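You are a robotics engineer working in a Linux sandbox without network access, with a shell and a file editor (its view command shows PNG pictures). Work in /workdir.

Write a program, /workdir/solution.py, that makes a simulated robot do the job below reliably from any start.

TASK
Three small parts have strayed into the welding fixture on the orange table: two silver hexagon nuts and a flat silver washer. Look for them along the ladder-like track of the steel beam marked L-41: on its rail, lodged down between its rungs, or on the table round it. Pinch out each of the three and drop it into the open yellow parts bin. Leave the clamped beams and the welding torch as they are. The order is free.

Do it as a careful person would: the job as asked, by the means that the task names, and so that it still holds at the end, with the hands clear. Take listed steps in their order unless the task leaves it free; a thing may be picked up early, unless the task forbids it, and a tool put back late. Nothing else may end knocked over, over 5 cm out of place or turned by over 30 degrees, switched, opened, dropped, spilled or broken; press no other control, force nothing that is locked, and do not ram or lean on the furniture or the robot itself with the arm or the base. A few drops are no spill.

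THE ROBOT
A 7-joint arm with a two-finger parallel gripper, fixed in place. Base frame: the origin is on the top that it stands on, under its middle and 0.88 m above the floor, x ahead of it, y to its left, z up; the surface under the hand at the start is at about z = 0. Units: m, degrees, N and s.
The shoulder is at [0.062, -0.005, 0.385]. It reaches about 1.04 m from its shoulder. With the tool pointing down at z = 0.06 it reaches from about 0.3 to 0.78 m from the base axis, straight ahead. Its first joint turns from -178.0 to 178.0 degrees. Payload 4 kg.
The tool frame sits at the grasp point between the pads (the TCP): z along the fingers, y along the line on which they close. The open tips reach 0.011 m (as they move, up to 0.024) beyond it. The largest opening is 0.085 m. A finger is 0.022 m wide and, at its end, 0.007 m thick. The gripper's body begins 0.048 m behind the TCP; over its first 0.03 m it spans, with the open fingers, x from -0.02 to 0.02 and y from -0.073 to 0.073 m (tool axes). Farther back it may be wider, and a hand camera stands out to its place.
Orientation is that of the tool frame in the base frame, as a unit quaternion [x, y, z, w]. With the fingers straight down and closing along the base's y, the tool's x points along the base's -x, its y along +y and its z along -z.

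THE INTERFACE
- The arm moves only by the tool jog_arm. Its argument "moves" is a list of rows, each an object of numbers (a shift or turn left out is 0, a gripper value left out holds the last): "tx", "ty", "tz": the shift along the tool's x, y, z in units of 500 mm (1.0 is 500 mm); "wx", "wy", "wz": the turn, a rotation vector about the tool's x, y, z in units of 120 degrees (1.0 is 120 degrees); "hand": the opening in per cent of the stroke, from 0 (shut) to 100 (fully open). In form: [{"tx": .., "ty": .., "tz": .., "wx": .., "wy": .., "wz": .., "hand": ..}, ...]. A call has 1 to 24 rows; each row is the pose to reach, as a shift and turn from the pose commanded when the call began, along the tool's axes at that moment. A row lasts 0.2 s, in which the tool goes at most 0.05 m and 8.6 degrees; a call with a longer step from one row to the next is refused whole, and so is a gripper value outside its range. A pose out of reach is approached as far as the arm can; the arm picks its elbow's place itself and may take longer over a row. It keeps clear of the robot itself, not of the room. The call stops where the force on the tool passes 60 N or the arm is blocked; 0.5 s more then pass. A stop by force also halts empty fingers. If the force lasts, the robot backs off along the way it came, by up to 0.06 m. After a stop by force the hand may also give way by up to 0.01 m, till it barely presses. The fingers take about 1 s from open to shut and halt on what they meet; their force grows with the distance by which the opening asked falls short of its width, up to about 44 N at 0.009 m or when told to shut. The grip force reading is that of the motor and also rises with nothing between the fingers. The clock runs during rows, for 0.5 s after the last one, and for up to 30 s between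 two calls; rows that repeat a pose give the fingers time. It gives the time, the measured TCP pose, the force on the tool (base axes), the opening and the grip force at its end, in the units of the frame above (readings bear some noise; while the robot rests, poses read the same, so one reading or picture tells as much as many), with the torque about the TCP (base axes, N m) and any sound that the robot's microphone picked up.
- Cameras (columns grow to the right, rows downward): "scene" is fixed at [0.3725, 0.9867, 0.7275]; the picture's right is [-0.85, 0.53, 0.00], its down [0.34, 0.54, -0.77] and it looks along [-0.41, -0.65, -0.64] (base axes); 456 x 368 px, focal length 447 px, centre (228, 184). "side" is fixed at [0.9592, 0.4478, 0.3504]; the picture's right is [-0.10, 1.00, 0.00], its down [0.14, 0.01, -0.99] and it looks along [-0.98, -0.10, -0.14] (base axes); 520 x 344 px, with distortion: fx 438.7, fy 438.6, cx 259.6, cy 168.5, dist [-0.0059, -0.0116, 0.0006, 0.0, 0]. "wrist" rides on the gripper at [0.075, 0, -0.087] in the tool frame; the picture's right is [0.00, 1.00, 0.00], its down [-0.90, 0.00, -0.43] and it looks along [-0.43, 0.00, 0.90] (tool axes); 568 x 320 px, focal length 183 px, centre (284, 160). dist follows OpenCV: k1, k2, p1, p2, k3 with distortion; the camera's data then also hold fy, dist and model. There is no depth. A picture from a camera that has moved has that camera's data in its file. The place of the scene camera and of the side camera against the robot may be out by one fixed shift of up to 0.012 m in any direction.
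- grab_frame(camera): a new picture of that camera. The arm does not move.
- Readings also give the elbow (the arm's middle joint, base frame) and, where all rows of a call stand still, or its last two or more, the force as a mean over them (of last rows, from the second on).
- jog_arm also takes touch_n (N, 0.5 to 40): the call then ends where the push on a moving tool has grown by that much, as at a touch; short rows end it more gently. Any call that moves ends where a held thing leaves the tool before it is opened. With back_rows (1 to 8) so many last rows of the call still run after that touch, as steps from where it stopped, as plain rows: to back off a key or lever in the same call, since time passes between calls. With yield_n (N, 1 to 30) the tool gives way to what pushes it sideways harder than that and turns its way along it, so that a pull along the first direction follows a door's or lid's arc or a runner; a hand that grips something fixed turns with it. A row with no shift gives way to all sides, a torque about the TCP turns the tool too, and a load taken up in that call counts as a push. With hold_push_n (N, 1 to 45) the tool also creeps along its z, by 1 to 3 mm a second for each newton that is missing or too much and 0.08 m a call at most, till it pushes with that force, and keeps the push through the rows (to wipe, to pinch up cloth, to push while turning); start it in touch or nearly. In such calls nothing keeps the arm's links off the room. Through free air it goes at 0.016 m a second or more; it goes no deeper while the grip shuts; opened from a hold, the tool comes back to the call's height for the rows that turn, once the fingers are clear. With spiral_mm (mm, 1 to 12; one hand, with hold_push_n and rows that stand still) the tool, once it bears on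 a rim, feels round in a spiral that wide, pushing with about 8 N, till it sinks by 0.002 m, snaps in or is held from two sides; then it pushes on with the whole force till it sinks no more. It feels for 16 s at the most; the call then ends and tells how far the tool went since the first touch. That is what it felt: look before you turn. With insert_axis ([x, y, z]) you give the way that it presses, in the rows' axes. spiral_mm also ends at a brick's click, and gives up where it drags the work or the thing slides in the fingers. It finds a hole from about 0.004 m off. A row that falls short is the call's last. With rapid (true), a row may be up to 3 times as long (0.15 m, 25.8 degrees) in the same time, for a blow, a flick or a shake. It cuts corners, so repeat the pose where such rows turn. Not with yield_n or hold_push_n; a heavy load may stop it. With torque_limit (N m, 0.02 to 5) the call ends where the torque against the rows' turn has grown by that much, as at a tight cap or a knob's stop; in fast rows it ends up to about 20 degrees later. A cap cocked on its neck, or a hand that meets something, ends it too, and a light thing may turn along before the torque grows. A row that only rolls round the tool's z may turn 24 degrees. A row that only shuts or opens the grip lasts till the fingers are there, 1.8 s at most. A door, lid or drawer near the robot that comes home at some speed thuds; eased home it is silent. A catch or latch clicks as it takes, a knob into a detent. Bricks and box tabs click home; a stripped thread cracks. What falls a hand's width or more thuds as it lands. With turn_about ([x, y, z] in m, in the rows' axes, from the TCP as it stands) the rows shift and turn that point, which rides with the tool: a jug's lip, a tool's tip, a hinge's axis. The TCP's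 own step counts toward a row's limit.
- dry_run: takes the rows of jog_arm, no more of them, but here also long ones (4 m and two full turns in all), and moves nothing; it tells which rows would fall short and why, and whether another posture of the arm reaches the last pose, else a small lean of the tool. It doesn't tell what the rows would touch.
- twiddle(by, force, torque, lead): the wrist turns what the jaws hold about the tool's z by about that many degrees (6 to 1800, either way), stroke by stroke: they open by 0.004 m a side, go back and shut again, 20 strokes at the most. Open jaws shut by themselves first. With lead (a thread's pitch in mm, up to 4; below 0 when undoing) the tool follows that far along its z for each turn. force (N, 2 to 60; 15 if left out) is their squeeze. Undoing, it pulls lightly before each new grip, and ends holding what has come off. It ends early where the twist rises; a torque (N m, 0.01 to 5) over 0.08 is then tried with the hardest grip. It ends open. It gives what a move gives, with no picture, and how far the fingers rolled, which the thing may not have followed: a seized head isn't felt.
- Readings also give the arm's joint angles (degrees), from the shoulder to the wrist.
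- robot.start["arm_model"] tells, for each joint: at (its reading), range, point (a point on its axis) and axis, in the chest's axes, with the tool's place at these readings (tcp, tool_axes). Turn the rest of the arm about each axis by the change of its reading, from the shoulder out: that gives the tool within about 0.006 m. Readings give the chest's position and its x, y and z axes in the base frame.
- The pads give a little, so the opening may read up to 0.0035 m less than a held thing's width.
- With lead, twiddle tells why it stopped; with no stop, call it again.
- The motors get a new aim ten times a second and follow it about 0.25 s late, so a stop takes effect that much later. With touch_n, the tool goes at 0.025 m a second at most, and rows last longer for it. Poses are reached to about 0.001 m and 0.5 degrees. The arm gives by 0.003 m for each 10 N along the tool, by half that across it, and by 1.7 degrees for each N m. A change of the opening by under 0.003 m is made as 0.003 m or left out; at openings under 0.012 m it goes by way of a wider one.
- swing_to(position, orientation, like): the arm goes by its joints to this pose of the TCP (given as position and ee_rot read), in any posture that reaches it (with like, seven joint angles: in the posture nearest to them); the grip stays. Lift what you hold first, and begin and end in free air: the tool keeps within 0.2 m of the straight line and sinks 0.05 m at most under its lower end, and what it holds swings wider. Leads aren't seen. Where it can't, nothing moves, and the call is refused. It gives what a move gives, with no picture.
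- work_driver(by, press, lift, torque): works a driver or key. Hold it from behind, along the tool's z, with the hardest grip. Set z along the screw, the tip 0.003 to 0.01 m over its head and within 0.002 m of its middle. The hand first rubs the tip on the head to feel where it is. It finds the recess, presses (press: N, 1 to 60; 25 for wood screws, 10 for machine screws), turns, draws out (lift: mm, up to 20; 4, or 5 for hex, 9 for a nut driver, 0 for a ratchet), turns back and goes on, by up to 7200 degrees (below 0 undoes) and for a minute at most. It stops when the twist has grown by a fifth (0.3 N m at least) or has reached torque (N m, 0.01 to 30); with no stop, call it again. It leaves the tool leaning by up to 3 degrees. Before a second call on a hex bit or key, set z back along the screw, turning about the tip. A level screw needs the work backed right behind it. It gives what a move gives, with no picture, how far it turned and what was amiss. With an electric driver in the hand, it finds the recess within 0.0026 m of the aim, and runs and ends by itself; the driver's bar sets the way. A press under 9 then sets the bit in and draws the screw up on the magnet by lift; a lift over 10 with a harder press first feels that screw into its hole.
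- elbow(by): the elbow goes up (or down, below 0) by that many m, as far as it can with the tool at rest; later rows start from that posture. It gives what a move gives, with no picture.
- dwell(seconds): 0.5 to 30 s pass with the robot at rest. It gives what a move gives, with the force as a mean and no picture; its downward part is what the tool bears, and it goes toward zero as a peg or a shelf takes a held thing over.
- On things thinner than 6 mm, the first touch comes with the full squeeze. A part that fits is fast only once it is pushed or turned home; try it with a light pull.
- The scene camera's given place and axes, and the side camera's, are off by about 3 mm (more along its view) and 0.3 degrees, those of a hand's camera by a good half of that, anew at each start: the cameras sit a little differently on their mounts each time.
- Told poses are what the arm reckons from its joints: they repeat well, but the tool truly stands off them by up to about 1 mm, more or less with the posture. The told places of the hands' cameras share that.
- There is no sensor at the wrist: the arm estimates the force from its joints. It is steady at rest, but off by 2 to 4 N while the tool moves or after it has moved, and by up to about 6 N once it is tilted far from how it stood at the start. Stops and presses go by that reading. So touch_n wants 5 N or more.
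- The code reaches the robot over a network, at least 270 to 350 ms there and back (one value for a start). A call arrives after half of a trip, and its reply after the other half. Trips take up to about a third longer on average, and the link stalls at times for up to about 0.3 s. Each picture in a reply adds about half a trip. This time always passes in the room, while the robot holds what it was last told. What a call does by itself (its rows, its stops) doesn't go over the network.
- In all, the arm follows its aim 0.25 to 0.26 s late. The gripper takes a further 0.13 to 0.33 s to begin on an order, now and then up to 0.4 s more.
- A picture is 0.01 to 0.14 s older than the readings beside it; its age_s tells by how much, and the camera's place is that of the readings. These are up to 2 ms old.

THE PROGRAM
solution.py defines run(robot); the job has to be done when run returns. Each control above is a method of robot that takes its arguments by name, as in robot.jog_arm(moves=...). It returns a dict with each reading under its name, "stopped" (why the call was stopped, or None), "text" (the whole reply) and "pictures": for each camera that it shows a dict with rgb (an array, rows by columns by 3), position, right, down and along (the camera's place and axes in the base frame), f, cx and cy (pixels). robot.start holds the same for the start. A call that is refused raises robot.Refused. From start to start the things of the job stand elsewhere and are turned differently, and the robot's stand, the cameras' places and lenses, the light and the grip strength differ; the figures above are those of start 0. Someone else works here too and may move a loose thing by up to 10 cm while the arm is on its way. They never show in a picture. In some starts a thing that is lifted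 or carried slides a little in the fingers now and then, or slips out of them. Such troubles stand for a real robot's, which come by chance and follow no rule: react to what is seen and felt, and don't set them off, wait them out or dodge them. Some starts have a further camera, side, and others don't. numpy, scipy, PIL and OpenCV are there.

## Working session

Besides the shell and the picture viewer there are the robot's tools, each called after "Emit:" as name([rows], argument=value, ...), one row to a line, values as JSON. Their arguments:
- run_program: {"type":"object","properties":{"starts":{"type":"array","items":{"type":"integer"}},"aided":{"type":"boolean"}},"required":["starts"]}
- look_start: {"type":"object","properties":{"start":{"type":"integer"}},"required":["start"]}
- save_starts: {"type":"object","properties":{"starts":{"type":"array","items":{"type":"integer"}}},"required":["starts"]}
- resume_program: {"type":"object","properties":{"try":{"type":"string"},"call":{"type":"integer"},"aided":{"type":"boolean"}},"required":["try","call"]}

Start 0 reads:
time: 0.0
position: [0.3796, 0.2583, 0.4461]
ee_rot: [-0.001, 1.0, 0.0, -0.001]
force: [0.0, 0.0, 0.0]
moment: [0.0, 0.0, 0.0]
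grip_width: 0.0851
grasp_force: 0.0
joint angles: [23.5, 14.9, -20.5, 82.7, 5.1, 83.3, 136.2]
elbow: [0.1599, 0.0371, 0.792]
chest position: [0.0001, -0.0001, 0.3848]
chest axes: [[1.0, -0.0002, 0.0], [0.0002, 1.0, 0.0], [0.0, 0.0, 1.0]]
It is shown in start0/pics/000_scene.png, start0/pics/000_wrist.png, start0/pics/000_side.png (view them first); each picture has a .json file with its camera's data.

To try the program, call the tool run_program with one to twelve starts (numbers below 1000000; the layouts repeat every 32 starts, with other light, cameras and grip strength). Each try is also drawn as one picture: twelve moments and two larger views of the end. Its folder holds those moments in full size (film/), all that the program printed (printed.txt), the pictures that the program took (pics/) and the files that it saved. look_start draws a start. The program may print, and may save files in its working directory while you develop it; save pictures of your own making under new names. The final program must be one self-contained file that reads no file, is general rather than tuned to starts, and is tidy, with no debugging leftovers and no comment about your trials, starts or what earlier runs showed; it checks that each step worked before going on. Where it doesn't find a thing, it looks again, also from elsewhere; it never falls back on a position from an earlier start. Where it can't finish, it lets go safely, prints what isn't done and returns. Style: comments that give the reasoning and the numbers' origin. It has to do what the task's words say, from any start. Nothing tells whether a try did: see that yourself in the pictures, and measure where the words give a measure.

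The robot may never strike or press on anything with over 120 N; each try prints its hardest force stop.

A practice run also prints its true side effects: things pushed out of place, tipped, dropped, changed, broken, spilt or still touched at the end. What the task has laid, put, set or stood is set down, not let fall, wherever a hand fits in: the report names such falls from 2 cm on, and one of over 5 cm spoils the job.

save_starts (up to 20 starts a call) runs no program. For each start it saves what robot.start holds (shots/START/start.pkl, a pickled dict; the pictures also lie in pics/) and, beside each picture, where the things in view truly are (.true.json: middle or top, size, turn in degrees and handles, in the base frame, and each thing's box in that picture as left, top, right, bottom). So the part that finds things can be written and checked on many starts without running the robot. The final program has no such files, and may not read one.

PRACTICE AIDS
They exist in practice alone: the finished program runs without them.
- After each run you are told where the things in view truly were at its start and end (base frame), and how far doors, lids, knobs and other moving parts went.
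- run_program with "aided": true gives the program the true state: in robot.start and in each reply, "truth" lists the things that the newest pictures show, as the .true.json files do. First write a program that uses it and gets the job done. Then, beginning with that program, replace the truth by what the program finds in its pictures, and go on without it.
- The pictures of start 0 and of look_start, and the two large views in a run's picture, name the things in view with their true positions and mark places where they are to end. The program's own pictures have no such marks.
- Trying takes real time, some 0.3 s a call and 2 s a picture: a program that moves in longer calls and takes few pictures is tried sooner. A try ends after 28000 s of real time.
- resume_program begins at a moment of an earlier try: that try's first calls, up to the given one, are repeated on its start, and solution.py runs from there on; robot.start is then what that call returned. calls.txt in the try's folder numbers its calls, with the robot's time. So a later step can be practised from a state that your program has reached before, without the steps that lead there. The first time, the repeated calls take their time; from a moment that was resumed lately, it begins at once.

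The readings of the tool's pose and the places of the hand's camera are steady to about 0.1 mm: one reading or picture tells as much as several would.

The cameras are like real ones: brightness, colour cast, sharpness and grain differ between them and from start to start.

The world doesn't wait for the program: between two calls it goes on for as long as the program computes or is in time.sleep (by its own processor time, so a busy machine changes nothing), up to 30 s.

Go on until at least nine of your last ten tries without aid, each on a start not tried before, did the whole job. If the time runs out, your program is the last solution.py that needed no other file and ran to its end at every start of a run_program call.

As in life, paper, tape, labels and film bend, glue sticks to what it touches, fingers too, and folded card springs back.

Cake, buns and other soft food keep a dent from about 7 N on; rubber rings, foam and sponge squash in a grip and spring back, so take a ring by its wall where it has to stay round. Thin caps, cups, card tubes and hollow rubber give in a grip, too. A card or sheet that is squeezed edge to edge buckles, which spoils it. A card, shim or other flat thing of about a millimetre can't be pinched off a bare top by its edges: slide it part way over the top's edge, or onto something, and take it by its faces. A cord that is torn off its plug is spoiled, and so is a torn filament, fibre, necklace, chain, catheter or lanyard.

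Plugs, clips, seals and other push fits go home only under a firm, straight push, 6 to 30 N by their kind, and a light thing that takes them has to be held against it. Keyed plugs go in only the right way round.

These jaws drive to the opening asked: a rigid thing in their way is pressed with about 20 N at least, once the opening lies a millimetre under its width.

```bash
cd /workdir; ls -laR . | head -50; for f in start0/pics/*.json; do echo $f; cat $f; echo; done; nproc; free -g; python3 -c "import cv2, numpy, scipy; print(cv2.__version__, numpy.__version__, scipy.__version__)"; pip list 2>/dev/null
```

```text
.:
total 16
drwxr-xr-x  4 agent agent 4096 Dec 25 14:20 .
drwxr-xr-x 22 root  root  4096 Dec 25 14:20 ..
drwxr-xr-x  2 agent agent 4096 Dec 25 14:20 pics
drwxr-xr-x  3 agent agent 4096 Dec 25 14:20 start0

./pics:
total 8
drwxr-xr-x 2 agent agent 4096 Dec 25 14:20 .
drwxr-xr-x 4 agent agent 4096 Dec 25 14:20 ..

./start0:
total 12
drwxr-xr-x 3 agent agent 4096 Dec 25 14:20 .
drwxr-xr-x 4 agent agent 4096 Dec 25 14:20 ..
drwxr-xr-x 2 agent agent 4096 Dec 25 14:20 pics

./start0/pics:
total 756
drwxr-xr-x 2 agent agent   4096 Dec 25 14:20 .
drwxr-xr-x 3 agent agent   4096 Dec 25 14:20 ..
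-rw-r--r-- 1 agent agent    198 Jan  1  1970 000_scene.json
-rw-r--r-- 1 agent agent 233188 Jan  1  1970 000_scene.png
-rw-r--r-- 1 agent agent    274 Jan  1  1970 000_side.json
-rw-r--r-- 1 agent agent 234164 Jan  1  1970 000_side.png
-rw-r--r-- 1 agent agent    196 Jan  1  1970 000_wrist.json
-rw-r--r-- 1 agent agent 280963 Jan  1  1970 000_wrist.png
start0/pics/000_scene.json
{"position": [0.3725, 0.9867, 0.7275], "right": [-0.8481, 0.5298, 0.0], "down": [0.3387, 0.5422, -0.7689], "along": [-0.4074, -0.6522, -0.6393], "f": 447.1, "cx": 228.0, "cy": 184.0, "age_s": 0.048}
start0/pics/000_side.json
{"position": [0.9592, 0.4478, 0.3504], "right": [-0.0968, 0.9953, 0.0], "down": [0.1434, 0.0139, -0.9896], "along": [-0.9849, -0.0958, -0.1441], "f": 438.7, "cx": 259.6, "cy": 168.5, "fy": 438.6, "dist": [-0.0059, -0.0116, 0.0006, 0.0, 0], "model": "radial", "age_s": 0.048}
start0/pics/000_wrist.json
{"position": [0.3046, 0.2579, 0.5335], "right": [-0.0016, 1.0, -0.0003], "down": [0.9027, 0.0015, 0.4303], "along": [0.4303, 0.0004, -0.9027], "f": 183.2, "cx": 284.0, "cy": 160.0, "age_s": 0.051}
2
               total        used        free      shared  buff/cache   available
Mem:               3           0           3           0           0           3
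Swap:              0           0           0
4.12.0 2.3.5 1.16.1
```

View /workdir/start0/pics/000_scene.png

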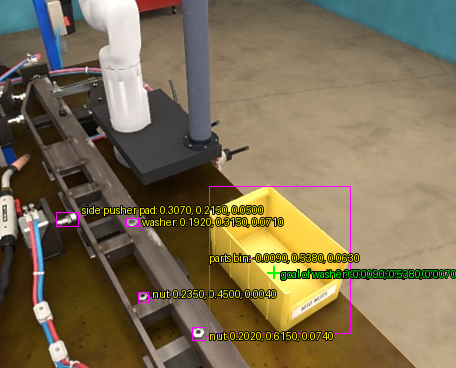

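View /workdir/start0/pics/000_wrist.png

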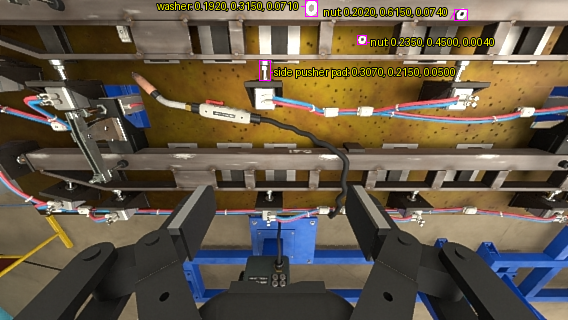

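View /workdir/start0/pics/000_side.png

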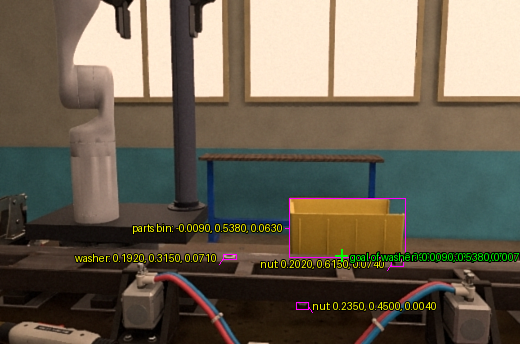

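Emit:
save_starts(starts=[0,1,2,3,4,5,6,7,8,9,10,11,12,13,14,15,16,17,18,19])

```text
shots/0: start.pkl, pics/000_scene.true.json, pics/000_wrist.true.json, pics/000_side.true.json
shots/1: start.pkl, pics/000_scene.true.json, pics/000_wrist.true.json, pics/000_side.true.json
shots/2: start.pkl, pics/000_scene.true.json, pics/000_wrist.true.json, pics/000_side.true.json
shots/3: start.pkl, pics/000_scene.true.json, pics/000_wrist.true.json, pics/000_side.true.json
shots/4: start.pkl, pics/000_scene.true.json, pics/000_wrist.true.json, pics/000_side.true.json
shots/5: start.pkl, pics/000_scene.true.json, pics/000_wrist.true.json, pics/000_side.true.json
shots/6: start.pkl, pics/000_scene.true.json, pics/000_wrist.true.json, pics/000_side.true.json
shots/7: start.pkl, pics/000_scene.true.json, pics/000_wrist.true.json, pics/000_side.true.json
shots/8: start.pkl, pics/000_scene.true.json, pics/000_wrist.true.json, pics/000_side.true.json
shots/9: start.pkl, pics/000_scene.true.json, pics/000_wrist.true.json, pics/000_side.true.json
shots/10: start.pkl, pics/000_scene.true.json, pics/000_wrist.true.json, pics/000_side.true.json
shots/11: start.pkl, pics/000_scene.true.json, pics/000_wrist.true.json, pics/000_side.true.json
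shots/12: start.pkl, pics/000_scene.true.json, pics/000_wrist.true.json, pics/000_side.true.json
shots/13: start.pkl, pics/000_scene.true.json, pics/000_wrist.true.json, pics/000_side.true.json
shots/14: start.pkl, pics/000_scene.true.json, pics/000_wrist.true.json, pics/000_side.true.json
shots/15: start.pkl, pics/000_scene.true.json, pics/000_wrist.true.json, pics/000_side.true.json
shots/16: start.pkl, pics/000_scene.true.json, pics/000_wrist.true.json, pics/000_side.true.json
shots/17: start.pkl, pics/000_scene.true.json, pics/000_wrist.true.json, pics/000_side.true.json
shots/18: start.pkl, pics/000_scene.true.json, pics/000_wrist.true.json, pics/000_side.true.json
shots/19: start.pkl, pics/000_scene.true.json, pics/000_wrist.true.json, pics/000_side.true.json
```

```bash
cd /workdir; ls -R shots/0; cat shots/0/pics/000_scene.true.json; echo; cat shots/0/pics/000_wrist.true.json; python3 -c "
import pickle
s=pickle.load(open('shots/0/start.pkl','rb'))
for k,v in s.items():
    if k=='pictures':
        for c,p in v.items(): print(c,{a:(b if a!='rgb' else b.shape) for a,b in p.items()})
    else: print(k,':',v)
"
```

```text
shots/0:
pics
start.pkl

shots/0/pics:
000_scene.json
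000_scene.png
000_scene.true.json
000_side.json
000_side.png
000_side.true.json
000_wrist.json
000_wrist.png
000_wrist.true.json
{"time_s": 0.0, "things": [{"name": "nut", "centre": [0.235, 0.45, 0.004], "size": [0.019, 0.016, 0.008], "yaw": -90.0, "tilt": 0, "foot_top_z": [0.0, 0.008], "box": [138, 292, 148, 302]}, {"name": "parts bin", "centre": [-0.009, 0.538, 0.063], "size": [0.15, 0.235, 0.125], "yaw": -178.0, "tilt": 0, "foot_top_z": [0.0, 0.125], "handles": [[-0.013, 0.652, 0.065]], "box": [209, 186, 350, 333]}, {"name": "nut", "centre": [0.202, 0.615, 0.074], "size": [0.019, 0.016, 0.008], "yaw": -90.0, "tilt": 0, "foot_top_z": [0.07, 0.078], "box": [192, 327, 205, 340]}, {"name": "washer", "centre": [0.192, 0.315, 0.071], "size": [0.024, 0.024, 0.003], "yaw": -90.0, "tilt": 0, "foot_top_z": [0.07, 0.073], "box": [126, 218, 138, 226]}, {"name": "side pusher pad", "centre": [0.307, 0.215, 0.05], "moves": "slides", "axis": [-1.0, 0.0, 0.0], "now": 0.001, "shut_open": [-0.022, 0.003], "box": [56, 212, 78, 226]}]}
{"time_s": 0.0, "things": [{"name": "nut", "centre": [0.235, 0.45, 0.004], "size": [0.019, 0.016, 0.008], "yaw": -90.0, "tilt": 0, "foot_top_z": [0.0, 0.008], "box": [357, 35, 366, 44]}, {"name": "parts bin", "centre": [-0.009, 0.538, 0.063], "size": [0.15, 0.235, 0.125], "yaw": -178.0, "tilt": 0, "foot_top_z": [0.0, 0.125], "handles": [[-0.013, 0.652, 0.065]]}, {"name": "nut", "centre": [0.202, 0.615, 0.074], "size": [0.019, 0.016, 0.008], "yaw": -90.0, "tilt": 0, "foot_top_z": [0.07, 0.078], "box": [454, 9, 467, 20]}, {"name": "washer", "centre": [0.192, 0.315, 0.071], "size": [0.024, 0.024, 0.003], "yaw": -90.0, "tilt": 0, "foot_top_z": [0.07, 0.073], "box": [305, 0, 317, 16]}, {"name": "side pusher pad", "centre": [0.307, 0.215, 0.05], "moves": "slides",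 "axis": [-1.0, 0.0, 0.0], "now": 0.001, "shut_open": [-0.022, 0.003], "box": [259, 60, 270, 80]}]}stopped : None
text : time: 0.0
position: [0.3796, 0.2583, 0.4461]
ee_rot: [-0.001, 1.0, 0.0, -0.001]
force: [0.0, 0.0, 0.0]
moment: [0.0, 0.0, 0.0]
grip_width: 0.0851
grasp_force: 0.0
joint angles: [23.5, 14.9, -20.5, 82.7, 5.1, 83.3, 136.2]
elbow: [0.1599, 0.0371, 0.792]
chest position: [0.0001, -0.0001, 0.3848]
chest axes: [[1.0, -0.0002, 0.0], [0.0002, 1.0, 0.0], [0.0, 0.0, 1.0]]
time : 0.0
position : [0.3796, 0.2583, 0.4461]
ee_rot : [-0.001, 1.0, 0.0, -0.001]
force : [0.0, 0.0, 0.0]
moment : [0.0, 0.0, 0.0]
grip_width : 0.0851
grasp_force : 0.0
joint angles : [23.5, 14.9, -20.5, 82.7, 5.1, 83.3, 136.2]
elbow : [0.1599, 0.0371, 0.792]
chest position : [0.0001, -0.0001, 0.3848]
chest axes : [[1.0, -0.0002, 0.0], [0.0002, 1.0, 0.0], [0.0, 0.0, 1.0]]
scene {'position': array([0.3725, 0.9867, 0.7275]), 'right': array([-0.8481,  0.5298,  0.    ]), 'down': array([ 0.3387,  0.5422, -0.7689]), 'along': array([-0.4074, -0.6522, -0.6393]), 'f': 447.1, 'cx': 228.0, 'cy': 184.0, 'age_s': 0.048, 'rgb': (368, 456, 3)}
wrist {'position': array([0.3046, 0.2579, 0.5335]), 'right': array([-1.6e-03,  1.0e+00, -3.0e-04]), 'down': array([0.9027, 0.0015, 0.4303]), 'along': array([ 4.303e-01,  4.000e-04, -9.027e-01]), 'f': 183.2, 'cx': 284.0, 'cy': 160.0, 'age_s': 0.051, 'rgb': (320, 568, 3)}
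side {'position': array([0.9592, 0.4478, 0.3504]), 'right': array([-0.0968,  0.9953,  0.    ]), 'down': array([ 0.1434,  0.0139, -0.9896]), 'along': array([-0.9849, -0.0958, -0.1441]), 'f': 438.7, 'cx': 259.6, 'cy': 168.5, 'fy': 438.6, 'dist': array([-0.0059, -0.0116,  0.0006,  0.    ,  0.    ]), 'model': 'radial', 'age_s': 0.048, 'rgb': (344, 520, 3)}
arm_model : {'at': [23.46, 14.95, -20.46, 82.74, 5.13, 83.32, 136.22], 'range': [[-175.0, 175.0], [-126.0, 126.0], [-175.0, 175.0], [2.0, 145.0], [-175.0, 175.0], [-117.0, 117.0], [-175.0, 175.0]], 'point': [[0.06, 0.0, -0.1283], [0.0621, -0.0049, 0.0], [0.1145, 0.0108, 0.2033], [0.1599, 0.037, 0.4071], [0.3047, 0.1852, 0.3832], [0.3804, 0.2582, 0.3707], [0.3799, 0.2584, 0.2033]], 'axis': [[0.0, 0.0, 1.0], [-0.398, 0.9174, 0.0], [-0.2367, -0.1027, -0.9662], [-0.6828, 0.725, 0.0902], [-0.7156, -0.6885, 0.1176], [-0.6932, 0.7207, 0.0013], [0.0019, 0.0, 1.0]], 'slides': [False, False, False, False, False, False, False], 'tcp': [0.3797, 0.2584, 0.0612], 'tool_axes': [[-1.0, -0.0018, 0.0019], [-0.0018, 1.0, 0.0], [-0.0019, 0.0, -1.0]]}
```

Emit:
save_starts(starts=[20,21,22,23,24,25,26,27,28,29,30,31,32,33,34,35,36,37,38,39])

```text
shots/20: start.pkl, pics/000_scene.true.json, pics/000_wrist.true.json, pics/000_side.true.json
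shots/21: start.pkl, pics/000_scene.true.json, pics/000_wrist.true.json, pics/000_side.true.json
shots/22: start.pkl, pics/000_scene.true.json, pics/000_wrist.true.json, pics/000_side.true.json
shots/23: start.pkl, pics/000_scene.true.json, pics/000_wrist.true.json, pics/000_side.true.json
shots/24: start.pkl, pics/000_scene.true.json, pics/000_wrist.true.json, pics/000_side.true.json
shots/25: start.pkl, pics/000_scene.true.json, pics/000_wrist.true.json, pics/000_side.true.json
shots/26: start.pkl, pics/000_scene.true.json, pics/000_wrist.true.json, pics/000_side.true.json
shots/27: start.pkl, pics/000_scene.true.json, pics/000_wrist.true.json, pics/000_side.true.json
shots/28: start.pkl, pics/000_scene.true.json, pics/000_wrist.true.json, pics/000_side.true.json
shots/29: start.pkl, pics/000_scene.true.json, pics/000_wrist.true.json, pics/000_side.true.json
shots/30: start.pkl, pics/000_scene.true.json, pics/000_wrist.true.json, pics/000_side.true.json
shots/31: start.pkl, pics/000_scene.true.json, pics/000_wrist.true.json, pics/000_side.true.json
shots/32: start.pkl, pics/000_scene.true.json, pics/000_wrist.true.json, pics/000_side.true.json
shots/33: start.pkl, pics/000_scene.true.json, pics/000_wrist.true.json, pics/000_side.true.json
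shots/34: start.pkl, pics/000_scene.true.json, pics/000_wrist.true.json, pics/000_side.true.json
shots/35: start.pkl, pics/000_scene.true.json, pics/000_wrist.true.json, pics/000_side.true.json
shots/36: start.pkl, pics/000_scene.true.json, pics/000_wrist.true.json, pics/000_side.true.json
shots/37: start.pkl, pics/000_scene.true.json, pics/000_wrist.true.json, pics/000_side.true.json
shots/38: start.pkl, pics/000_scene.true.json, pics/000_wrist.true.json, pics/000_side.true.json
shots/39: start.pkl, pics/000_scene.true.json, pics/000_wrist.true.json, pics/000_side.true.json
```

```bash
cd /workdir; cat > summ.py <<'E'
import pickle,json,glob,os
import numpy as np
for s in sorted(int(x) for x in os.listdir('shots')):
    st=pickle.load(open(f'shots/{s}/start.pkl','rb'))
    th={}
    for f in glob.glob(f'shots/{s}/pics/*.true.json'):
        for t in json.load(open(f))['things']:
            th[(t['name'],tuple(t['centre']))]=t
    print(s,st['position'],st['ee_rot'],list(st['pictures']), st['chest position'], st['pictures']['wrist']['f'],st['pictures']['wrist']['rgb'].shape)
    for k,t in sorted(th.items()):
        print('    ',t['name'],t['centre'],t.get('size'),t.get('yaw'),t.get('tilt'),t.get('axis',''))
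E
python3 summ.py
```

```text
0 [0.3796, 0.2583, 0.4461] [-0.001, 1.0, 0.0, -0.001] ['scene', 'wrist', 'side'] [0.0001, -0.0001, 0.3848] 183.2 (320, 568, 3)
     nut [0.202, 0.615, 0.074] [0.019, 0.016, 0.008] -90.0 0 
     nut [0.235, 0.45, 0.004] [0.019, 0.016, 0.008] -90.0 0 
     parts bin [-0.009, 0.538, 0.063] [0.15, 0.235, 0.125] -178.0 0 
     side pusher pad [0.307, 0.215, 0.05] None None None [-1.0, 0.0, 0.0]
     washer [0.192, 0.315, 0.071] [0.024, 0.024, 0.003] -90.0 0 
1 [-0.1387, 0.3505, 0.4266] [0.001, 1.0, 0.002, -0.001] ['scene', 'wrist', 'side'] [-0.0, 0.0001, 0.3847] 183.2 (320, 568, 3)
     nut [0.202, 0.565, 0.074] [0.019, 0.016, 0.008] -90.0 0 
     nut [0.235, 0.4, 0.004] [0.019, 0.016, 0.008] -90.0 0 
     parts bin [0.001, 0.617, 0.063] [0.15, 0.235, 0.125] -85.0 0 
     washer [0.192, 0.265, 0.071] [0.024, 0.024, 0.003] -90.0 0 
2 [0.1845, 0.4439, 0.3783] [0.001, 1.0, 0.0, 0.0] ['scene', 'wrist', 'side'] [-0.0001, 0.0, 0.3847] 183.2 (320, 568, 3)
     nut [0.202, 0.615, 0.074] [0.019, 0.016, 0.008] -90.0 0 
     nut [0.235, 0.45, 0.004] [0.019, 0.016, 0.008] -90.0 0 
     parts bin [-0.008, 0.767, 0.063] [0.15, 0.235, 0.125] -144.0 0 
     side pusher pad [0.307, 0.215, 0.05] None None None [-1.0, 0.0, 0.0]
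     side pusher pad [0.307, 0.675, 0.05] None None None [-1.0, 0.0, 0.0]
     steel beam workpiece [0.222, 0.465, 0.045] [1.83, 0.12, 0.05] -90.0 0 
     washer [0.192, 0.315, 0.071] [0.024, 0.024, 0.003] -90.0 0 
3 [-0.1293, 0.3531, 0.4072] [0.0, 1.0, 0.0, 0.0] ['scene', 'wrist', 'side'] [0.0003, -0.0, 0.3849] 183.2 (320, 568, 3)
     nut [0.202, 0.615, 0.074] [0.019, 0.016, 0.008] -90.0 0 
     nut [0.235, 0.45, 0.004] [0.019, 0.016, 0.008] -90.0 0 
     parts bin [0.001, 0.578, 0.063] [0.15, 0.235, 0.125] -66.0 0 
     washer [0.192, 0.315, 0.071] [0.024, 0.024, 0.003] -90.0 0 
4 [-0.0603, 0.4558, 0.3649] [0.0, 1.0, 0.0, 0.0] ['scene', 'wrist', 'side'] [0.0, -0.0002, 0.3849] 183.2 (320, 568, 3)
     nut [0.202, 0.565, 0.074] [0.019, 0.016, 0.008] -90.0 0 
     nut [0.235, 0.4, 0.004] [0.019, 0.016, 0.008] -90.0 0 
     parts bin [0.052, 0.641, 0.063] [0.15, 0.235, 0.125] 169.0 0 
     steel beam workpiece [0.222, 0.415, 0.045] [1.83, 0.12, 0.05] -90.0 0 
     washer [0.192, 0.265, 0.071] [0.024, 0.024, 0.003] -90.0 0 
5 [0.2559, 0.3815, 0.4346] [0.0, 1.0, 0.0, 0.0] ['scene', 'wrist', 'side'] [-0.0002, -0.0001, 0.3848] 183.2 (320, 568, 3)
     nut [0.202, 0.565, 0.074] [0.019, 0.016, 0.008] -90.0 0 
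     nut [0.235, 0.4, 0.004] [0.019, 0.016, 0.008] -90.0 0 
     parts bin [0.01, 0.732, 0.063] [0.15, 0.235, 0.125] 45.0 0 
     side pusher pad [0.307, 0.165, 0.05] None None None [-1.0, 0.0, 0.0]
     steel beam workpiece [0.222, 0.415, 0.045] [1.83, 0.12, 0.05] -90.0 0 
     washer [0.192, 0.265, 0.071] [0.024, 0.024, 0.003] -90.0 0 
6 [0.3554, 0.3038, 0.3776] [0.0, 1.0, 0.0, 0.0] ['scene', 'wrist', 'side'] [-0.0001, 0.0, 0.3848] 183.2 (320, 568, 3)
     nut [0.202, 0.565, 0.074] [0.019, 0.016, 0.008] -90.0 0 
     nut [0.235, 0.4, 0.004] [0.019, 0.016, 0.008] -90.0 0 
     parts bin [0.004, 0.781, 0.063] [0.15, 0.235, 0.125] -175.0 0 
     side pusher pad [0.307, 0.165, 0.05] None None None [-1.0, 0.0, 0.0]
     steel beam workpiece [0.221, 0.415, 0.045] [1.83, 0.12, 0.05] -90.0 0 
     steel beam workpiece [0.571, 0.415, 0.045] [1.83, 0.12, 0.05] -90.0 0 
     washer [0.192, 0.265, 0.071] [0.024, 0.024, 0.003] -90.0 0 
7 [0.1269, 0.4097, 0.365] [0.0, 1.0, 0.0, 0.0] ['scene', 'wrist', 'side'] [0.0001, -0.0, 0.3847] 183.2 (320, 568, 3)
     nut [0.202, 0.565, 0.074] [0.019, 0.016, 0.008] -90.0 0 
     nut [0.235, 0.4, 0.004] [0.019, 0.016, 0.008] -90.0 0 
     parts bin [-0.006, 0.746, 0.063] [0.15, 0.235, 0.125] -171.0 0 
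     side pusher pad [0.307, 0.165, 0.05] None None None [-1.0, 0.0, 0.0]
     side pusher pad [0.307, 0.625, 0.05] None None None [-1.0, 0.0, 0.0]
     steel beam workpiece [0.221, 0.415, 0.045] [1.83, 0.12, 0.05] -90.0 0 
     washer [0.192, 0.265, 0.071] [0.024, 0.024, 0.003] -90.0 0 
8 [0.253, 0.3839, 0.4025] [0.0, 1.0, 0.0, 0.0] ['scene', 'wrist', 'side'] [0.0, -0.0001, 0.3848] 183.2 (320, 568, 3)
     nut [0.202, 0.565, 0.074] [0.019, 0.016, 0.008] -90.0 0 
     nut [0.235, 0.4, 0.004] [0.019, 0.016, 0.008] -90.0 0 
     parts bin [0.013, 0.706, 0.063] [0.15, 0.235, 0.125] -140.0 0 
     side pusher pad [0.307, 0.165, 0.05] None None None [-1.0, 0.0, 0.0]
     side pusher pad [0.307, 0.625, 0.05] None None None [-1.0, 0.0, 0.0]
     steel beam workpiece [0.221, 0.415, 0.045] [1.83, 0.12, 0.05] -90.0 0 
     washer [0.192, 0.265, 0.071] [0.024, 0.024, 0.003] -90.0 0 
9 [0.4495, 0.3056, 0.3894] [0.002, 1.0, 0.0, 0.0] ['scene', 'wrist', 'side'] [0.0001, 0.0, 0.385] 183.2 (320, 568, 3)
     nut [0.202, 0.565, 0.074] [0.019, 0.016, 0.008] -90.0 0 
     nut [0.235, 0.4, 0.004] [0.019, 0.016, 0.008] -90.0 0 
     parts bin [0.006, 0.544, 0.063] [0.15, 0.235, 0.125] 72.0 0 
     side pusher pad [0.307, 0.165, 0.05] None None None [-1.0, 0.0, 0.0]
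     side pusher pad [0.657, 0.165, 0.05] None None None [-1.0, 0.0, 0.0]
     steel beam workpiece [0.222, 0.415, 0.045] [1.83, 0.12, 0.05] -90.0 0 
     steel beam workpiece [0.572, 0.415, 0.045] [1.83, 0.12, 0.05] -90.0 0 
     washer [0.192, 0.265, 0.071] [0.024, 0.024, 0.003] -90.0 0 
10 [0.4469, 0.1096, 0.4462] [0.001, 1.0, 0.0, 0.001] ['scene', 'wrist', 'side'] [-0.0001, 0.0, 0.3848] 183.2 (320, 568, 3)
     nut [0.35, -0.235, 0.004] [0.019, 0.016, 0.008] 180.0 0 
     nut [0.515, -0.202, 0.074] [0.019, 0.016, 0.008] 180.0 0 
     parts bin [0.609, 0.037, 0.063] [0.15, 0.235, 0.125] -84.0 0 
     washer [0.215, -0.192, 0.071] [0.024, 0.024, 0.003] 180.0 0 
11 [0.137, 0.4389, 0.3529] [0.0, 1.0, 0.0, 0.0] ['scene', 'wrist', 'side'] [0.0, 0.0002, 0.3847] 183.2 (320, 568, 3)
     nut [0.202, 0.565, 0.074] [0.019, 0.016, 0.008] -90.0 0 
     nut [0.235, 0.4, 0.004] [0.019, 0.016, 0.008] -90.0 0 
     parts bin [0.022, 0.607, 0.063] [0.15, 0.235, 0.125] 13.0 0 
     side pusher pad [0.307, 0.165, 0.05] None None None [-1.0, 0.0, 0.0]
     side pusher pad [0.307, 0.625, 0.05] None None None [-1.0, 0.0, 0.0]
     steel beam workpiece [0.222, 0.415, 0.045] [1.83, 0.12, 0.05] -90.0 0 
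     washer [0.192, 0.265, 0.071] [0.024, 0.024, 0.003] -90.0 0 
12 [0.4619, 0.2538, 0.4009] [0.0, 1.0, 0.0, 0.0] ['scene', 'wrist', 'side'] [-0.0001, 0.0, 0.3848] 183.2 (320, 568, 3)
     nut [0.202, 0.565, 0.074] [0.019, 0.016, 0.008] -90.0 0 
     nut [0.235, 0.4, 0.004] [0.019, 0.016, 0.008] -90.0 0 
     parts bin [0.001, 0.765, 0.063] [0.15, 0.235, 0.125] 138.0 0 
     side pusher pad [0.307, 0.165, 0.05] None None None [-1.0, 0.0, 0.0]
     side pusher pad [0.657, 0.165, 0.05] None None None [-1.0, 0.0, 0.0]
     steel beam workpiece [0.572, 0.415, 0.045] [1.83, 0.12, 0.05] -90.0 0 
     washer [0.192, 0.265, 0.071] [0.024, 0.024, 0.003] -90.0 0 
13 [0.2224, 0.3775, 0.4162] [0.001, 1.0, -0.001, 0.0] ['scene', 'wrist', 'side'] [0.0, 0.0001, 0.3848] 183.2 (320, 568, 3)
     nut [0.202, 0.565, 0.074] [0.019, 0.016, 0.008] -90.0 0 
     nut [0.235, 0.4, 0.004] [0.019, 0.016, 0.008] -90.0 0 
     parts bin [0.006, 0.625, 0.063] [0.15, 0.235, 0.125] 32.0 0 
     side pusher pad [0.307, 0.165, 0.05] None None None [-1.0, 0.0, 0.0]
     side pusher pad [0.307, 0.625, 0.05] None None None [-1.0, 0.0, 0.0]
     steel beam workpiece [0.222, 0.415, 0.045] [1.83, 0.12, 0.05] -90.0 0 
     washer [0.192, 0.265, 0.071] [0.024, 0.024, 0.003] -90.0 0 
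14 [-0.0075, 0.4594, 0.3659] [0.0, 1.0, -0.002, 0.0] ['scene', 'wrist', 'side'] [-0.0001, -0.0001, 0.3849] 183.2 (320, 568, 3)
     nut [0.202, 0.565, 0.074] [0.019, 0.016, 0.008] -90.0 0 
     nut [0.235, 0.4, 0.004] [0.019, 0.016, 0.008] -90.0 0 
     parts bin [0.007, 0.54, 0.063] [0.15, 0.235, 0.125] -176.0 0 
     steel beam workpiece [0.222, 0.415, 0.045] [1.83, 0.12, 0.05] -90.0 0 
     washer [0.192, 0.265, 0.071] [0.024, 0.024, 0.003] -90.0 0 
15 [0.3788, 0.3391, 0.3602] [-0.001, 1.0, -0.001, 0.001] ['scene', 'wrist', 'side'] [-0.0001, 0.0001, 0.3848] 183.2 (320, 568, 3)
     nut [0.202, 0.565, 0.074] [0.019, 0.016, 0.008] -90.0 0 
     nut [0.235, 0.4, 0.004] [0.019, 0.016, 0.008] -90.0 0 
     parts bin [0.031, 0.637, 0.063] [0.15, 0.235, 0.125] 173.0 0 
     side pusher pad [0.307, 0.165, 0.05] None None None [-1.0, 0.0, 0.0]
     side pusher pad [0.307, 0.625, 0.05] None None None [-1.0, 0.0, 0.0]
     steel beam workpiece [0.221, 0.415, 0.045] [1.83, 0.12, 0.05] -90.0 0 
     steel beam workpiece [0.571, 0.415, 0.045] [1.83, 0.12, 0.05] -90.0 0 
     washer [0.192, 0.265, 0.071] [0.024, 0.024, 0.003] -90.0 0 
16 [0.0346, 0.4584, 0.3699] [0.0, 1.0, 0.0, 0.001] ['scene', 'wrist', 'side'] [-0.0002, -0.0, 0.3849] 183.2 (320, 568, 3)
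     nut [0.202, 0.565, 0.074] [0.019, 0.016, 0.008] -90.0 0 
     nut [0.235, 0.4, 0.004] [0.019, 0.016, 0.008] -90.0 0 
     parts bin [0.006, 0.721, 0.063] [0.15, 0.235, 0.125] -100.0 0 
     steel beam workpiece [0.222, 0.415, 0.045] [1.83, 0.12, 0.05] -90.0 0 
     washer [0.192, 0.265, 0.071] [0.024, 0.024, 0.003] -90.0 0 
17 [0.0888, 0.4798, 0.3886] [0.0, 1.0, 0.0, 0.0] ['scene', 'wrist', 'side'] [-0.0001, -0.0, 0.3847] 183.2 (320, 568, 3)
     nut [0.202, 0.615, 0.074] [0.019, 0.016, 0.008] -90.0 0 
     nut [0.235, 0.45, 0.004] [0.019, 0.016, 0.008] -90.0 0 
     parts bin [0.043, 0.687, 0.063] [0.15, 0.235, 0.125] -164.0 0 
     side pusher pad [0.307, 0.675, 0.05] None None None [-1.0, 0.0, 0.0]
     steel beam workpiece [0.222, 0.465, 0.045] [1.83, 0.12, 0.05] -90.0 0 
     washer [0.192, 0.315, 0.071] [0.024, 0.024, 0.003] -90.0 0 
18 [-0.1989, 0.4148, 0.3788] [0.001, 1.0, 0.0, 0.0] ['scene', 'wrist', 'side'] [-0.0001, -0.0, 0.3847] 183.2 (320, 568, 3)
     nut [0.202, 0.615, 0.074] [0.019, 0.016, 0.008] -90.0 0 
     nut [0.235, 0.45, 0.004] [0.019, 0.016, 0.008] -90.0 0 
     parts bin [0.02, 0.641, 0.063] [0.15, 0.235, 0.125] -25.0 0 
     washer [0.192, 0.315, 0.071] [0.024, 0.024, 0.003] -90.0 0 
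19 [0.2673, 0.3741, 0.3965] [0.0, 1.0, 0.0, 0.0] ['scene', 'wrist', 'side'] [-0.0001, -0.0, 0.3848] 183.2 (320, 568, 3)
     nut [0.202, 0.565, 0.074] [0.019, 0.016, 0.008] -90.0 0 
     nut [0.235, 0.4, 0.004] [0.019, 0.016, 0.008] -90.0 0 
     parts bin [0.004, 0.55, 0.063] [0.15, 0.235, 0.125] -66.0 0 
     side pusher pad [0.307, 0.165, 0.05] None None None [-1.0, 0.0, 0.0]
     side pusher pad [0.307, 0.625, 0.05] None None None [-1.0, 0.0, 0.0]
     steel beam workpiece [0.221, 0.415, 0.045] [1.83, 0.12, 0.05] -90.0 0 
     washer [0.192, 0.265, 0.071] [0.024, 0.024, 0.003] -90.0 0 
20 [0.0907, 0.4544, 0.3913] [0.001, 1.0, -0.001, 0.0] ['scene', 'wrist', 'side'] [0.0002, 0.0001, 0.385] 183.2 (320, 568, 3)
     nut [0.202, 0.615, 0.074] [0.019, 0.016, 0.008] -90.0 0 
     nut [0.235, 0.45, 0.004] [0.019, 0.016, 0.008] -90.0 0 
     parts bin [0.025, 0.492, 0.063] [0.15, 0.235, 0.125] 19.0 0 
     steel beam workpiece [0.222, 0.465, 0.045] [1.83, 0.12, 0.05] -90.0 0 
     washer [0.192, 0.315, 0.071] [0.024, 0.024, 0.003] -90.0 0 
21 [0.0817, 0.4837, 0.3681] [0.0, 1.0, 0.001, 0.0] ['scene', 'wrist', 'side'] [0.0, 0.0001, 0.3847] 183.2 (320, 568, 3)
     nut [0.202, 0.565, 0.074] [0.019, 0.016, 0.008] -90.0 0 
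     nut [0.235, 0.4, 0.004] [0.019, 0.016, 0.008] -90.0 0 
     parts bin [-0.002, 0.518, 0.063] [0.15, 0.235, 0.125] -118.0 0 
     side pusher pad [0.307, 0.625, 0.05] None None None [-1.0, 0.0, 0.0]
     steel beam workpiece [0.222, 0.415, 0.045] [1.83, 0.12, 0.05] -90.0 0 
     washer [0.192, 0.265, 0.071] [0.024, 0.024, 0.003] -90.0 0 
22 [0.2988, 0.3498, 0.434] [0.001, 1.0, 0.001, 0.0] ['scene', 'wrist', 'side'] [-0.0, 0.0001, 0.3849] 183.2 (320, 568, 3)
     nut [0.202, 0.615, 0.074] [0.019, 0.016, 0.008] -90.0 0 
     nut [0.235, 0.45, 0.004] [0.019, 0.016, 0.008] -90.0 0 
     parts bin [-0.008, 0.751, 0.063] [0.15, 0.235, 0.125] -151.0 0 
     side pusher pad [0.307, 0.215, 0.05] None None None [-1.0, 0.0, 0.0]
     steel beam workpiece [0.222, 0.465, 0.045] [1.83, 0.12, 0.05] -90.0 0 
     washer [0.192, 0.315, 0.071] [0.024, 0.024, 0.003] -90.0 0 
23 [-0.0487, 0.3732, 0.4448] [0.0, 1.0, 0.001, 0.0] ['scene', 'wrist', 'side'] [-0.0, -0.0, 0.3849] 183.2 (320, 568, 3)
     nut [0.202, 0.565, 0.074] [0.019, 0.016, 0.008] -90.0 0 
     nut [0.235, 0.4, 0.004] [0.019, 0.016, 0.008] -90.0 0 
     parts bin [-0.019, 0.766, 0.063] [0.15, 0.235, 0.125] 179.0 0 
     washer [0.192, 0.265, 0.071] [0.024, 0.024, 0.003] -90.0 0 
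24 [0.504, 0.203, 0.4192] [0.001, 1.0, 0.0, 0.0] ['scene', 'wrist', 'side'] [0.0001, -0.0001, 0.3848] 183.2 (320, 568, 3)
     nut [0.4, -0.235, 0.004] [0.019, 0.016, 0.008] 180.0 0 
     nut [0.565, -0.202, 0.074] [0.019, 0.016, 0.008] 180.0 0 
     parts bin [0.725, 0.035, 0.063] [0.15, 0.235, 0.125] -81.0 0 
     washer [0.265, -0.192, 0.071] [0.024, 0.024, 0.003] 180.0 0 
25 [0.1995, 0.4141, 0.3935] [0.001, 1.0, -0.001, 0.001] ['scene', 'wrist', 'side'] [0.0, 0.0001, 0.3849] 183.2 (320, 568, 3)
     nut [0.202, 0.515, 0.074] [0.019, 0.016, 0.008] -90.0 0 
     nut [0.235, 0.35, 0.004] [0.019, 0.016, 0.008] -90.0 0 
     parts bin [0.027, 0.706, 0.063] [0.15, 0.235, 0.125] 11.0 0 
     side pusher pad [0.307, 0.575, 0.05] None None None [-1.0, 0.0, 0.0]
     steel beam workpiece [0.222, 0.365, 0.045] [1.83, 0.12, 0.05] -90.0 0 
     washer [0.192, 0.215, 0.071] [0.024, 0.024, 0.003] -90.0 0 
26 [0.3773, 0.3221, 0.4465] [0.0, 1.0, 0.0, 0.0] ['scene', 'wrist', 'side'] [0.0, 0.0001, 0.3847] 183.2 (320, 568, 3)
     nut [0.202, 0.565, 0.074] [0.019, 0.016, 0.008] -90.0 0 
     nut [0.235, 0.4, 0.004] [0.019, 0.016, 0.008] -90.0 0 
     parts bin [0.007, 0.743, 0.063] [0.15, 0.235, 0.125] 179.0 0 
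     side pusher pad [0.307, 0.165, 0.05] None None None [-1.0, 0.0, 0.0]
     steel beam workpiece [0.222, 0.415, 0.045] [1.83, 0.12, 0.05] -90.0 0 
     steel beam workpiece [0.572, 0.415, 0.045] [1.83, 0.12, 0.05] -90.0 0 
     washer [0.192, 0.265, 0.071] [0.024, 0.024, 0.003] -90.0 0 
27 [0.2347, 0.474, 0.3368] [0.0, 1.0, 0.0, 0.0] ['scene', 'wrist', 'side'] [0.0001, -0.0001, 0.3846] 183.2 (320, 568, 3)
     nut [0.202, 0.565, 0.074] [0.019, 0.016, 0.008] -90.0 0 
     nut [0.235, 0.4, 0.004] [0.019, 0.016, 0.008] -90.0 0 
     parts bin [0.012, 0.526, 0.063] [0.15, 0.235, 0.125] 0.0 0 
     side pusher pad [0.307, 0.165, 0.05] None None None [-1.0, 0.0, 0.0]
     side pusher pad [0.307, 0.625, 0.05] None None None [-1.0, 0.0, 0.0]
     steel beam workpiece [0.222, 0.415, 0.045] [1.83, 0.12, 0.05] -90.0 0 
     steel beam workpiece [0.572, 0.415, 0.045] [1.83, 0.12, 0.05] -90.0 0 
     washer [0.192, 0.265, 0.071] [0.024, 0.024, 0.003] -90.0 0 
28 [0.1777, 0.4244, 0.3929] [0.001, 1.0, 0.001, 0.001] ['scene', 'wrist', 'side'] [0.0001, -0.0, 0.3848] 183.2 (320, 568, 3)
     nut [0.202, 0.565, 0.074] [0.019, 0.016, 0.008] -90.0 0 
     nut [0.235, 0.4, 0.004] [0.019, 0.016, 0.008] -90.0 0 
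     parts bin [0.053, 0.793, 0.063] [0.15, 0.235, 0.125] 1.0 0 
     side pusher pad [0.307, 0.165, 0.05] None None None [-1.0, 0.0, 0.0]
     side pusher pad [0.307, 0.625, 0.05] None None None [-1.0, 0.0, 0.0]
     steel beam workpiece [0.222, 0.415, 0.045] [1.83, 0.12, 0.05] -90.0 0 
     washer [0.192, 0.265, 0.071] [0.024, 0.024, 0.003] -90.0 0 
29 [-0.1805, 0.4229, 0.3443] [0.0, 1.0, 0.0, 0.0] ['scene', 'wrist', 'side'] [-0.0, -0.0001, 0.3848] 183.2 (320, 568, 3)
     nut [0.202, 0.515, 0.074] [0.019, 0.016, 0.008] -90.0 0 
     nut [0.235, 0.35, 0.004] [0.019, 0.016, 0.008] -90.0 0 
     parts bin [0.027, 0.676, 0.063] [0.15, 0.235, 0.125] -170.0 0 
     washer [0.192, 0.215, 0.071] [0.024, 0.024, 0.003] -90.0 0 
30 [0.3309, -0.4267, 0.3388] [0.0, 1.0, 0.0, 0.0] ['scene', 'wrist', 'side'] [-0.0, -0.0, 0.3848] 183.2 (320, 568, 3)
     nut [0.4, -0.235, 0.004] [0.019, 0.016, 0.008] -180.0 0 
     nut [0.565, -0.202, 0.074] [0.019, 0.016, 0.008] -180.0 0 
     parts bin [0.803, 0.03, 0.063] [0.15, 0.235, 0.125] 81.0 0 
     side pusher pad [0.165, -0.657, 0.05] None None None [0.0, 1.0, 0.0]
     side pusher pad [0.165, -0.307, 0.05] None None None [0.0, 1.0, 0.0]
     side pusher pad [0.625, -0.307, 0.05] None None None [0.0, 1.0, 0.0]
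     steel beam workpiece [0.415, -0.571, 0.045] [1.83, 0.12, 0.05] -180.0 0 
     steel beam workpiece [0.415, -0.221, 0.045] [1.83, 0.12, 0.05] -180.0 0 
     washer [0.265, -0.192, 0.071] [0.024, 0.024, 0.003] -180.0 0 
31 [0.4851, 0.245, 0.3451] [0.0, 1.0, 0.0, 0.0] ['scene', 'wrist', 'side'] [-0.0001, -0.0001, 0.3849] 183.2 (320, 568, 3)
     nut [0.202, 0.565, 0.074] [0.019, 0.016, 0.008] -90.0 0 
     nut [0.235, 0.4, 0.004] [0.019, 0.016, 0.008] -90.0 0 
     parts bin [0.011, 0.736, 0.063] [0.15, 0.235, 0.125] -34.0 0 
     side pusher pad [0.307, 0.165, 0.05] None None None [-1.0, 0.0, 0.0]
     side pusher pad [0.657, 0.165, 0.05] None None None [-1.0, 0.0, 0.0]
     steel beam workpiece [0.222, 0.415, 0.045] [1.83, 0.12, 0.05] -90.0 0 
     steel beam workpiece [0.572, 0.415, 0.045] [1.83, 0.12, 0.05] -90.0 0 
     washer [0.192, 0.265, 0.071] [0.024, 0.024, 0.003] -90.0 0 
     welding torch [0.369, -0.013, 0.016] [0.19, 0.033, 0.31] -50.0 90 
     welding torch trigger [0.38, 0.025, 0.017] None None None [0.98, -0.17, 0.0]
32 [0.3827, 0.2963, 0.3711] [0.0, 1.0, 0.0, 0.0] ['scene', 'wrist', 'side'] [0.0, 0.0, 0.3846] 183.2 (320, 568, 3)
     nut [0.202, 0.615, 0.074] [0.019, 0.016, 0.008] -90.0 0 
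     nut [0.235, 0.45, 0.004] [0.019, 0.016, 0.008] -90.0 0 
     parts bin [-0.009, 0.538, 0.063] [0.15, 0.235, 0.125] -178.0 0 
     side pusher pad [0.307, 0.215, 0.05] None None None [-1.0, 0.0, 0.0]
     side pusher pad [0.657, 0.215, 0.05] None None None [-1.0, 0.0, 0.0]
     steel beam workpiece [0.222, 0.465, 0.045] [1.83, 0.12, 0.05] -90.0 0 
     steel beam workpiece [0.572, 0.465, 0.045] [1.83, 0.12, 0.05] -90.0 0 
     washer [0.192, 0.315, 0.071] [0.024, 0.024, 0.003] -90.0 0 
     welding torch [0.369, 0.037, 0.016] [0.19, 0.033, 0.31] -50.0 90 
     welding torch trigger [0.38, 0.075, 0.017] None None None [0.98, -0.17, 0.0]
33 [-0.0862, 0.4515, 0.3605] [0.0, 1.0, 0.001, 0.0] ['scene', 'wrist', 'side'] [0.0001, 0.0, 0.3847] 183.2 (320, 568, 3)
     nut [0.202, 0.565, 0.074] [0.019, 0.016, 0.008] -90.0 0 
     nut [0.235, 0.4, 0.004] [0.019, 0.016, 0.008] -90.0 0 
     parts bin [0.001, 0.617, 0.063] [0.15, 0.235, 0.125] -84.0 0 
     steel beam workpiece [0.221, 0.415, 0.045] [1.83, 0.12, 0.05] -90.0 0 
     washer [0.192, 0.265, 0.071] [0.024, 0.024, 0.003] -90.0 0 
34 [0.1364, 0.439, 0.4207] [0.0, 1.0, 0.0, 0.0] ['scene', 'wrist', 'side'] [-0.0001, -0.0, 0.3849] 183.2 (320, 568, 3)
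     nut [0.202, 0.615, 0.074] [0.019, 0.016, 0.008] -90.0 0 
     nut [0.235, 0.45, 0.004] [0.019, 0.016, 0.008] -90.0 0 
     parts bin [-0.008, 0.767, 0.063] [0.15, 0.235, 0.125] -144.0 0 
     steel beam workpiece [0.222, 0.465, 0.045] [1.83, 0.12, 0.05] -90.0 0 
     washer [0.192, 0.315, 0.071] [0.024, 0.024, 0.003] -90.0 0 
35 [-0.0828, 0.3678, 0.3962] [0.0, 1.0, 0.001, 0.0] ['scene', 'wrist', 'side'] [-0.0, -0.0, 0.3848] 183.2 (320, 568, 3)
     nut [0.202, 0.615, 0.074] [0.019, 0.016, 0.008] -90.0 0 
     nut [0.235, 0.45, 0.004] [0.019, 0.016, 0.008] -90.0 0 
     parts bin [0.001, 0.578, 0.063] [0.15, 0.235, 0.125] -66.0 0 
     washer [0.192, 0.315, 0.071] [0.024, 0.024, 0.003] -90.0 0 
36 [0.2964, 0.3022, 0.413] [0.001, 1.0, 0.0, 0.001] ['scene', 'wrist', 'side'] [-0.0001, -0.0001, 0.3844] 183.2 (320, 568, 3)
     nut [0.202, 0.565, 0.074] [0.019, 0.016, 0.008] -90.0 0 
     nut [0.235, 0.4, 0.004] [0.019, 0.016, 0.008] -90.0 0 
     parts bin [0.052, 0.641, 0.063] [0.15, 0.235, 0.125] 169.0 0 
     side pusher pad [0.307, 0.165, 0.05] None None None [-1.0, 0.0, 0.0]
     steel beam workpiece [0.221, 0.415, 0.045] [1.83, 0.12, 0.05] -90.0 0 
     washer [0.192, 0.265, 0.071] [0.024, 0.024, 0.003] -90.0 0 
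37 [0.285, 0.3891, 0.3602] [0.0, 1.0, 0.0, 0.0] ['scene', 'wrist', 'side'] [-0.0002, -0.0002, 0.385] 183.2 (320, 568, 3)
     nut [0.202, 0.565, 0.074] [0.019, 0.016, 0.008] -90.0 0 
     nut [0.235, 0.4, 0.004] [0.019, 0.016, 0.008] -90.0 0 
     parts bin [0.01, 0.732, 0.063] [0.15, 0.235, 0.125] 45.0 0 
     side pusher pad [0.307, 0.165, 0.05] None None None [-1.0, 0.0, 0.0]
     side pusher pad [0.307, 0.625, 0.05] None None None [-1.0, 0.0, 0.0]
     steel beam workpiece [0.221, 0.415, 0.045] [1.83, 0.12, 0.05] -90.0 0 
     steel beam workpiece [0.571, 0.415, 0.045] [1.83, 0.12, 0.05] -90.0 0 
     washer [0.192, 0.265, 0.071] [0.024, 0.024, 0.003] -90.0 0 
38 [0.0368, 0.3745, 0.4443] [-0.001, 1.0, 0.0, 0.0] ['scene', 'wrist', 'side'] [-0.0001, 0.0, 0.3847] 183.2 (320, 568, 3)
     nut [0.202, 0.565, 0.074] [0.019, 0.016, 0.008] -90.0 0 
     nut [0.235, 0.4, 0.004] [0.019, 0.016, 0.008] -90.0 0 
     parts bin [0.004, 0.781, 0.063] [0.15, 0.235, 0.125] -175.0 0 
     steel beam workpiece [0.222, 0.415, 0.045] [1.83, 0.12, 0.05] -90.0 0 
     washer [0.192, 0.265, 0.071] [0.024, 0.024, 0.003] -90.0 0 
39 [0.2713, 0.3702, 0.3561] [0.001, 1.0, 0.0, 0.0] ['scene', 'wrist', 'side'] [-0.0002, 0.0, 0.3846] 183.2 (320, 568, 3)
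     nut [0.202, 0.565, 0.074] [0.019, 0.016, 0.008] -90.0 0 
     nut [0.235, 0.4, 0.004] [0.019, 0.016, 0.008] -90.0 0 
     parts bin [-0.006, 0.746, 0.063] [0.15, 0.235, 0.125] -171.0 0 
     side pusher pad [0.307, 0.165, 0.05] None None None [-1.0, 0.0, 0.0]
     side pusher pad [0.307, 0.625, 0.05] None None None [-1.0, 0.0, 0.0]
     steel beam workpiece [0.222, 0.415, 0.045] [1.83, 0.12, 0.05] -90.0 0 
     steel beam workpiece [0.572, 0.415, 0.045] [1.83, 0.12, 0.05] -90.0 0 
     washer [0.192, 0.265, 0.071] [0.024, 0.024, 0.003] -90.0 0 
```

```bash
cd /workdir; mkdir -p my; cat > mont.py <<'E'
import cv2,sys,numpy as np
def mont(files,cols,out,scale=1.0,labels=None):
    ims=[cv2.imread(f) if isinstance(f,str) else f for f in files]
    if scale!=1: ims=[cv2.resize(i,None,fx=scale,fy=scale,interpolation=cv2.INTER_CUBIC if scale>1 else cv2.INTER_AREA) for i in ims]
    h=max(i.shape[0] for i in ims); w=max(i.shape[1] for i in ims)
    rows=(len(ims)+cols-1)//cols
    M=np.zeros((rows*h,cols*w,3),np.uint8)
    for k,i in enumerate(ims):
        i=i.copy()
        if labels: cv2.putText(i,str(labels[k]),(3,14),cv2.FONT_HERSHEY_SIMPLEX,0.5,(0,255,0),1)
        M[k//cols*h:k//cols*h+i.shape[0],k%cols*w:k%cols*w+i.shape[1]]=i
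    cv2.imwrite(out,M)
E
python3 -c "
from mont import *
S=[1,2,4,6,10,13,20,24,25,28,30,31]
mont([f'shots/{s}/pics/000_scene.png' for s in S],4,'my/scenes.png',labels=S)
S=[1,2,4,7,10,13,24,27,30]
mont([f'shots/{s}/pics/000_wrist.png' for s in S],3,'my/wrists.png',labels=S)
"
```

```text
(no output)
```

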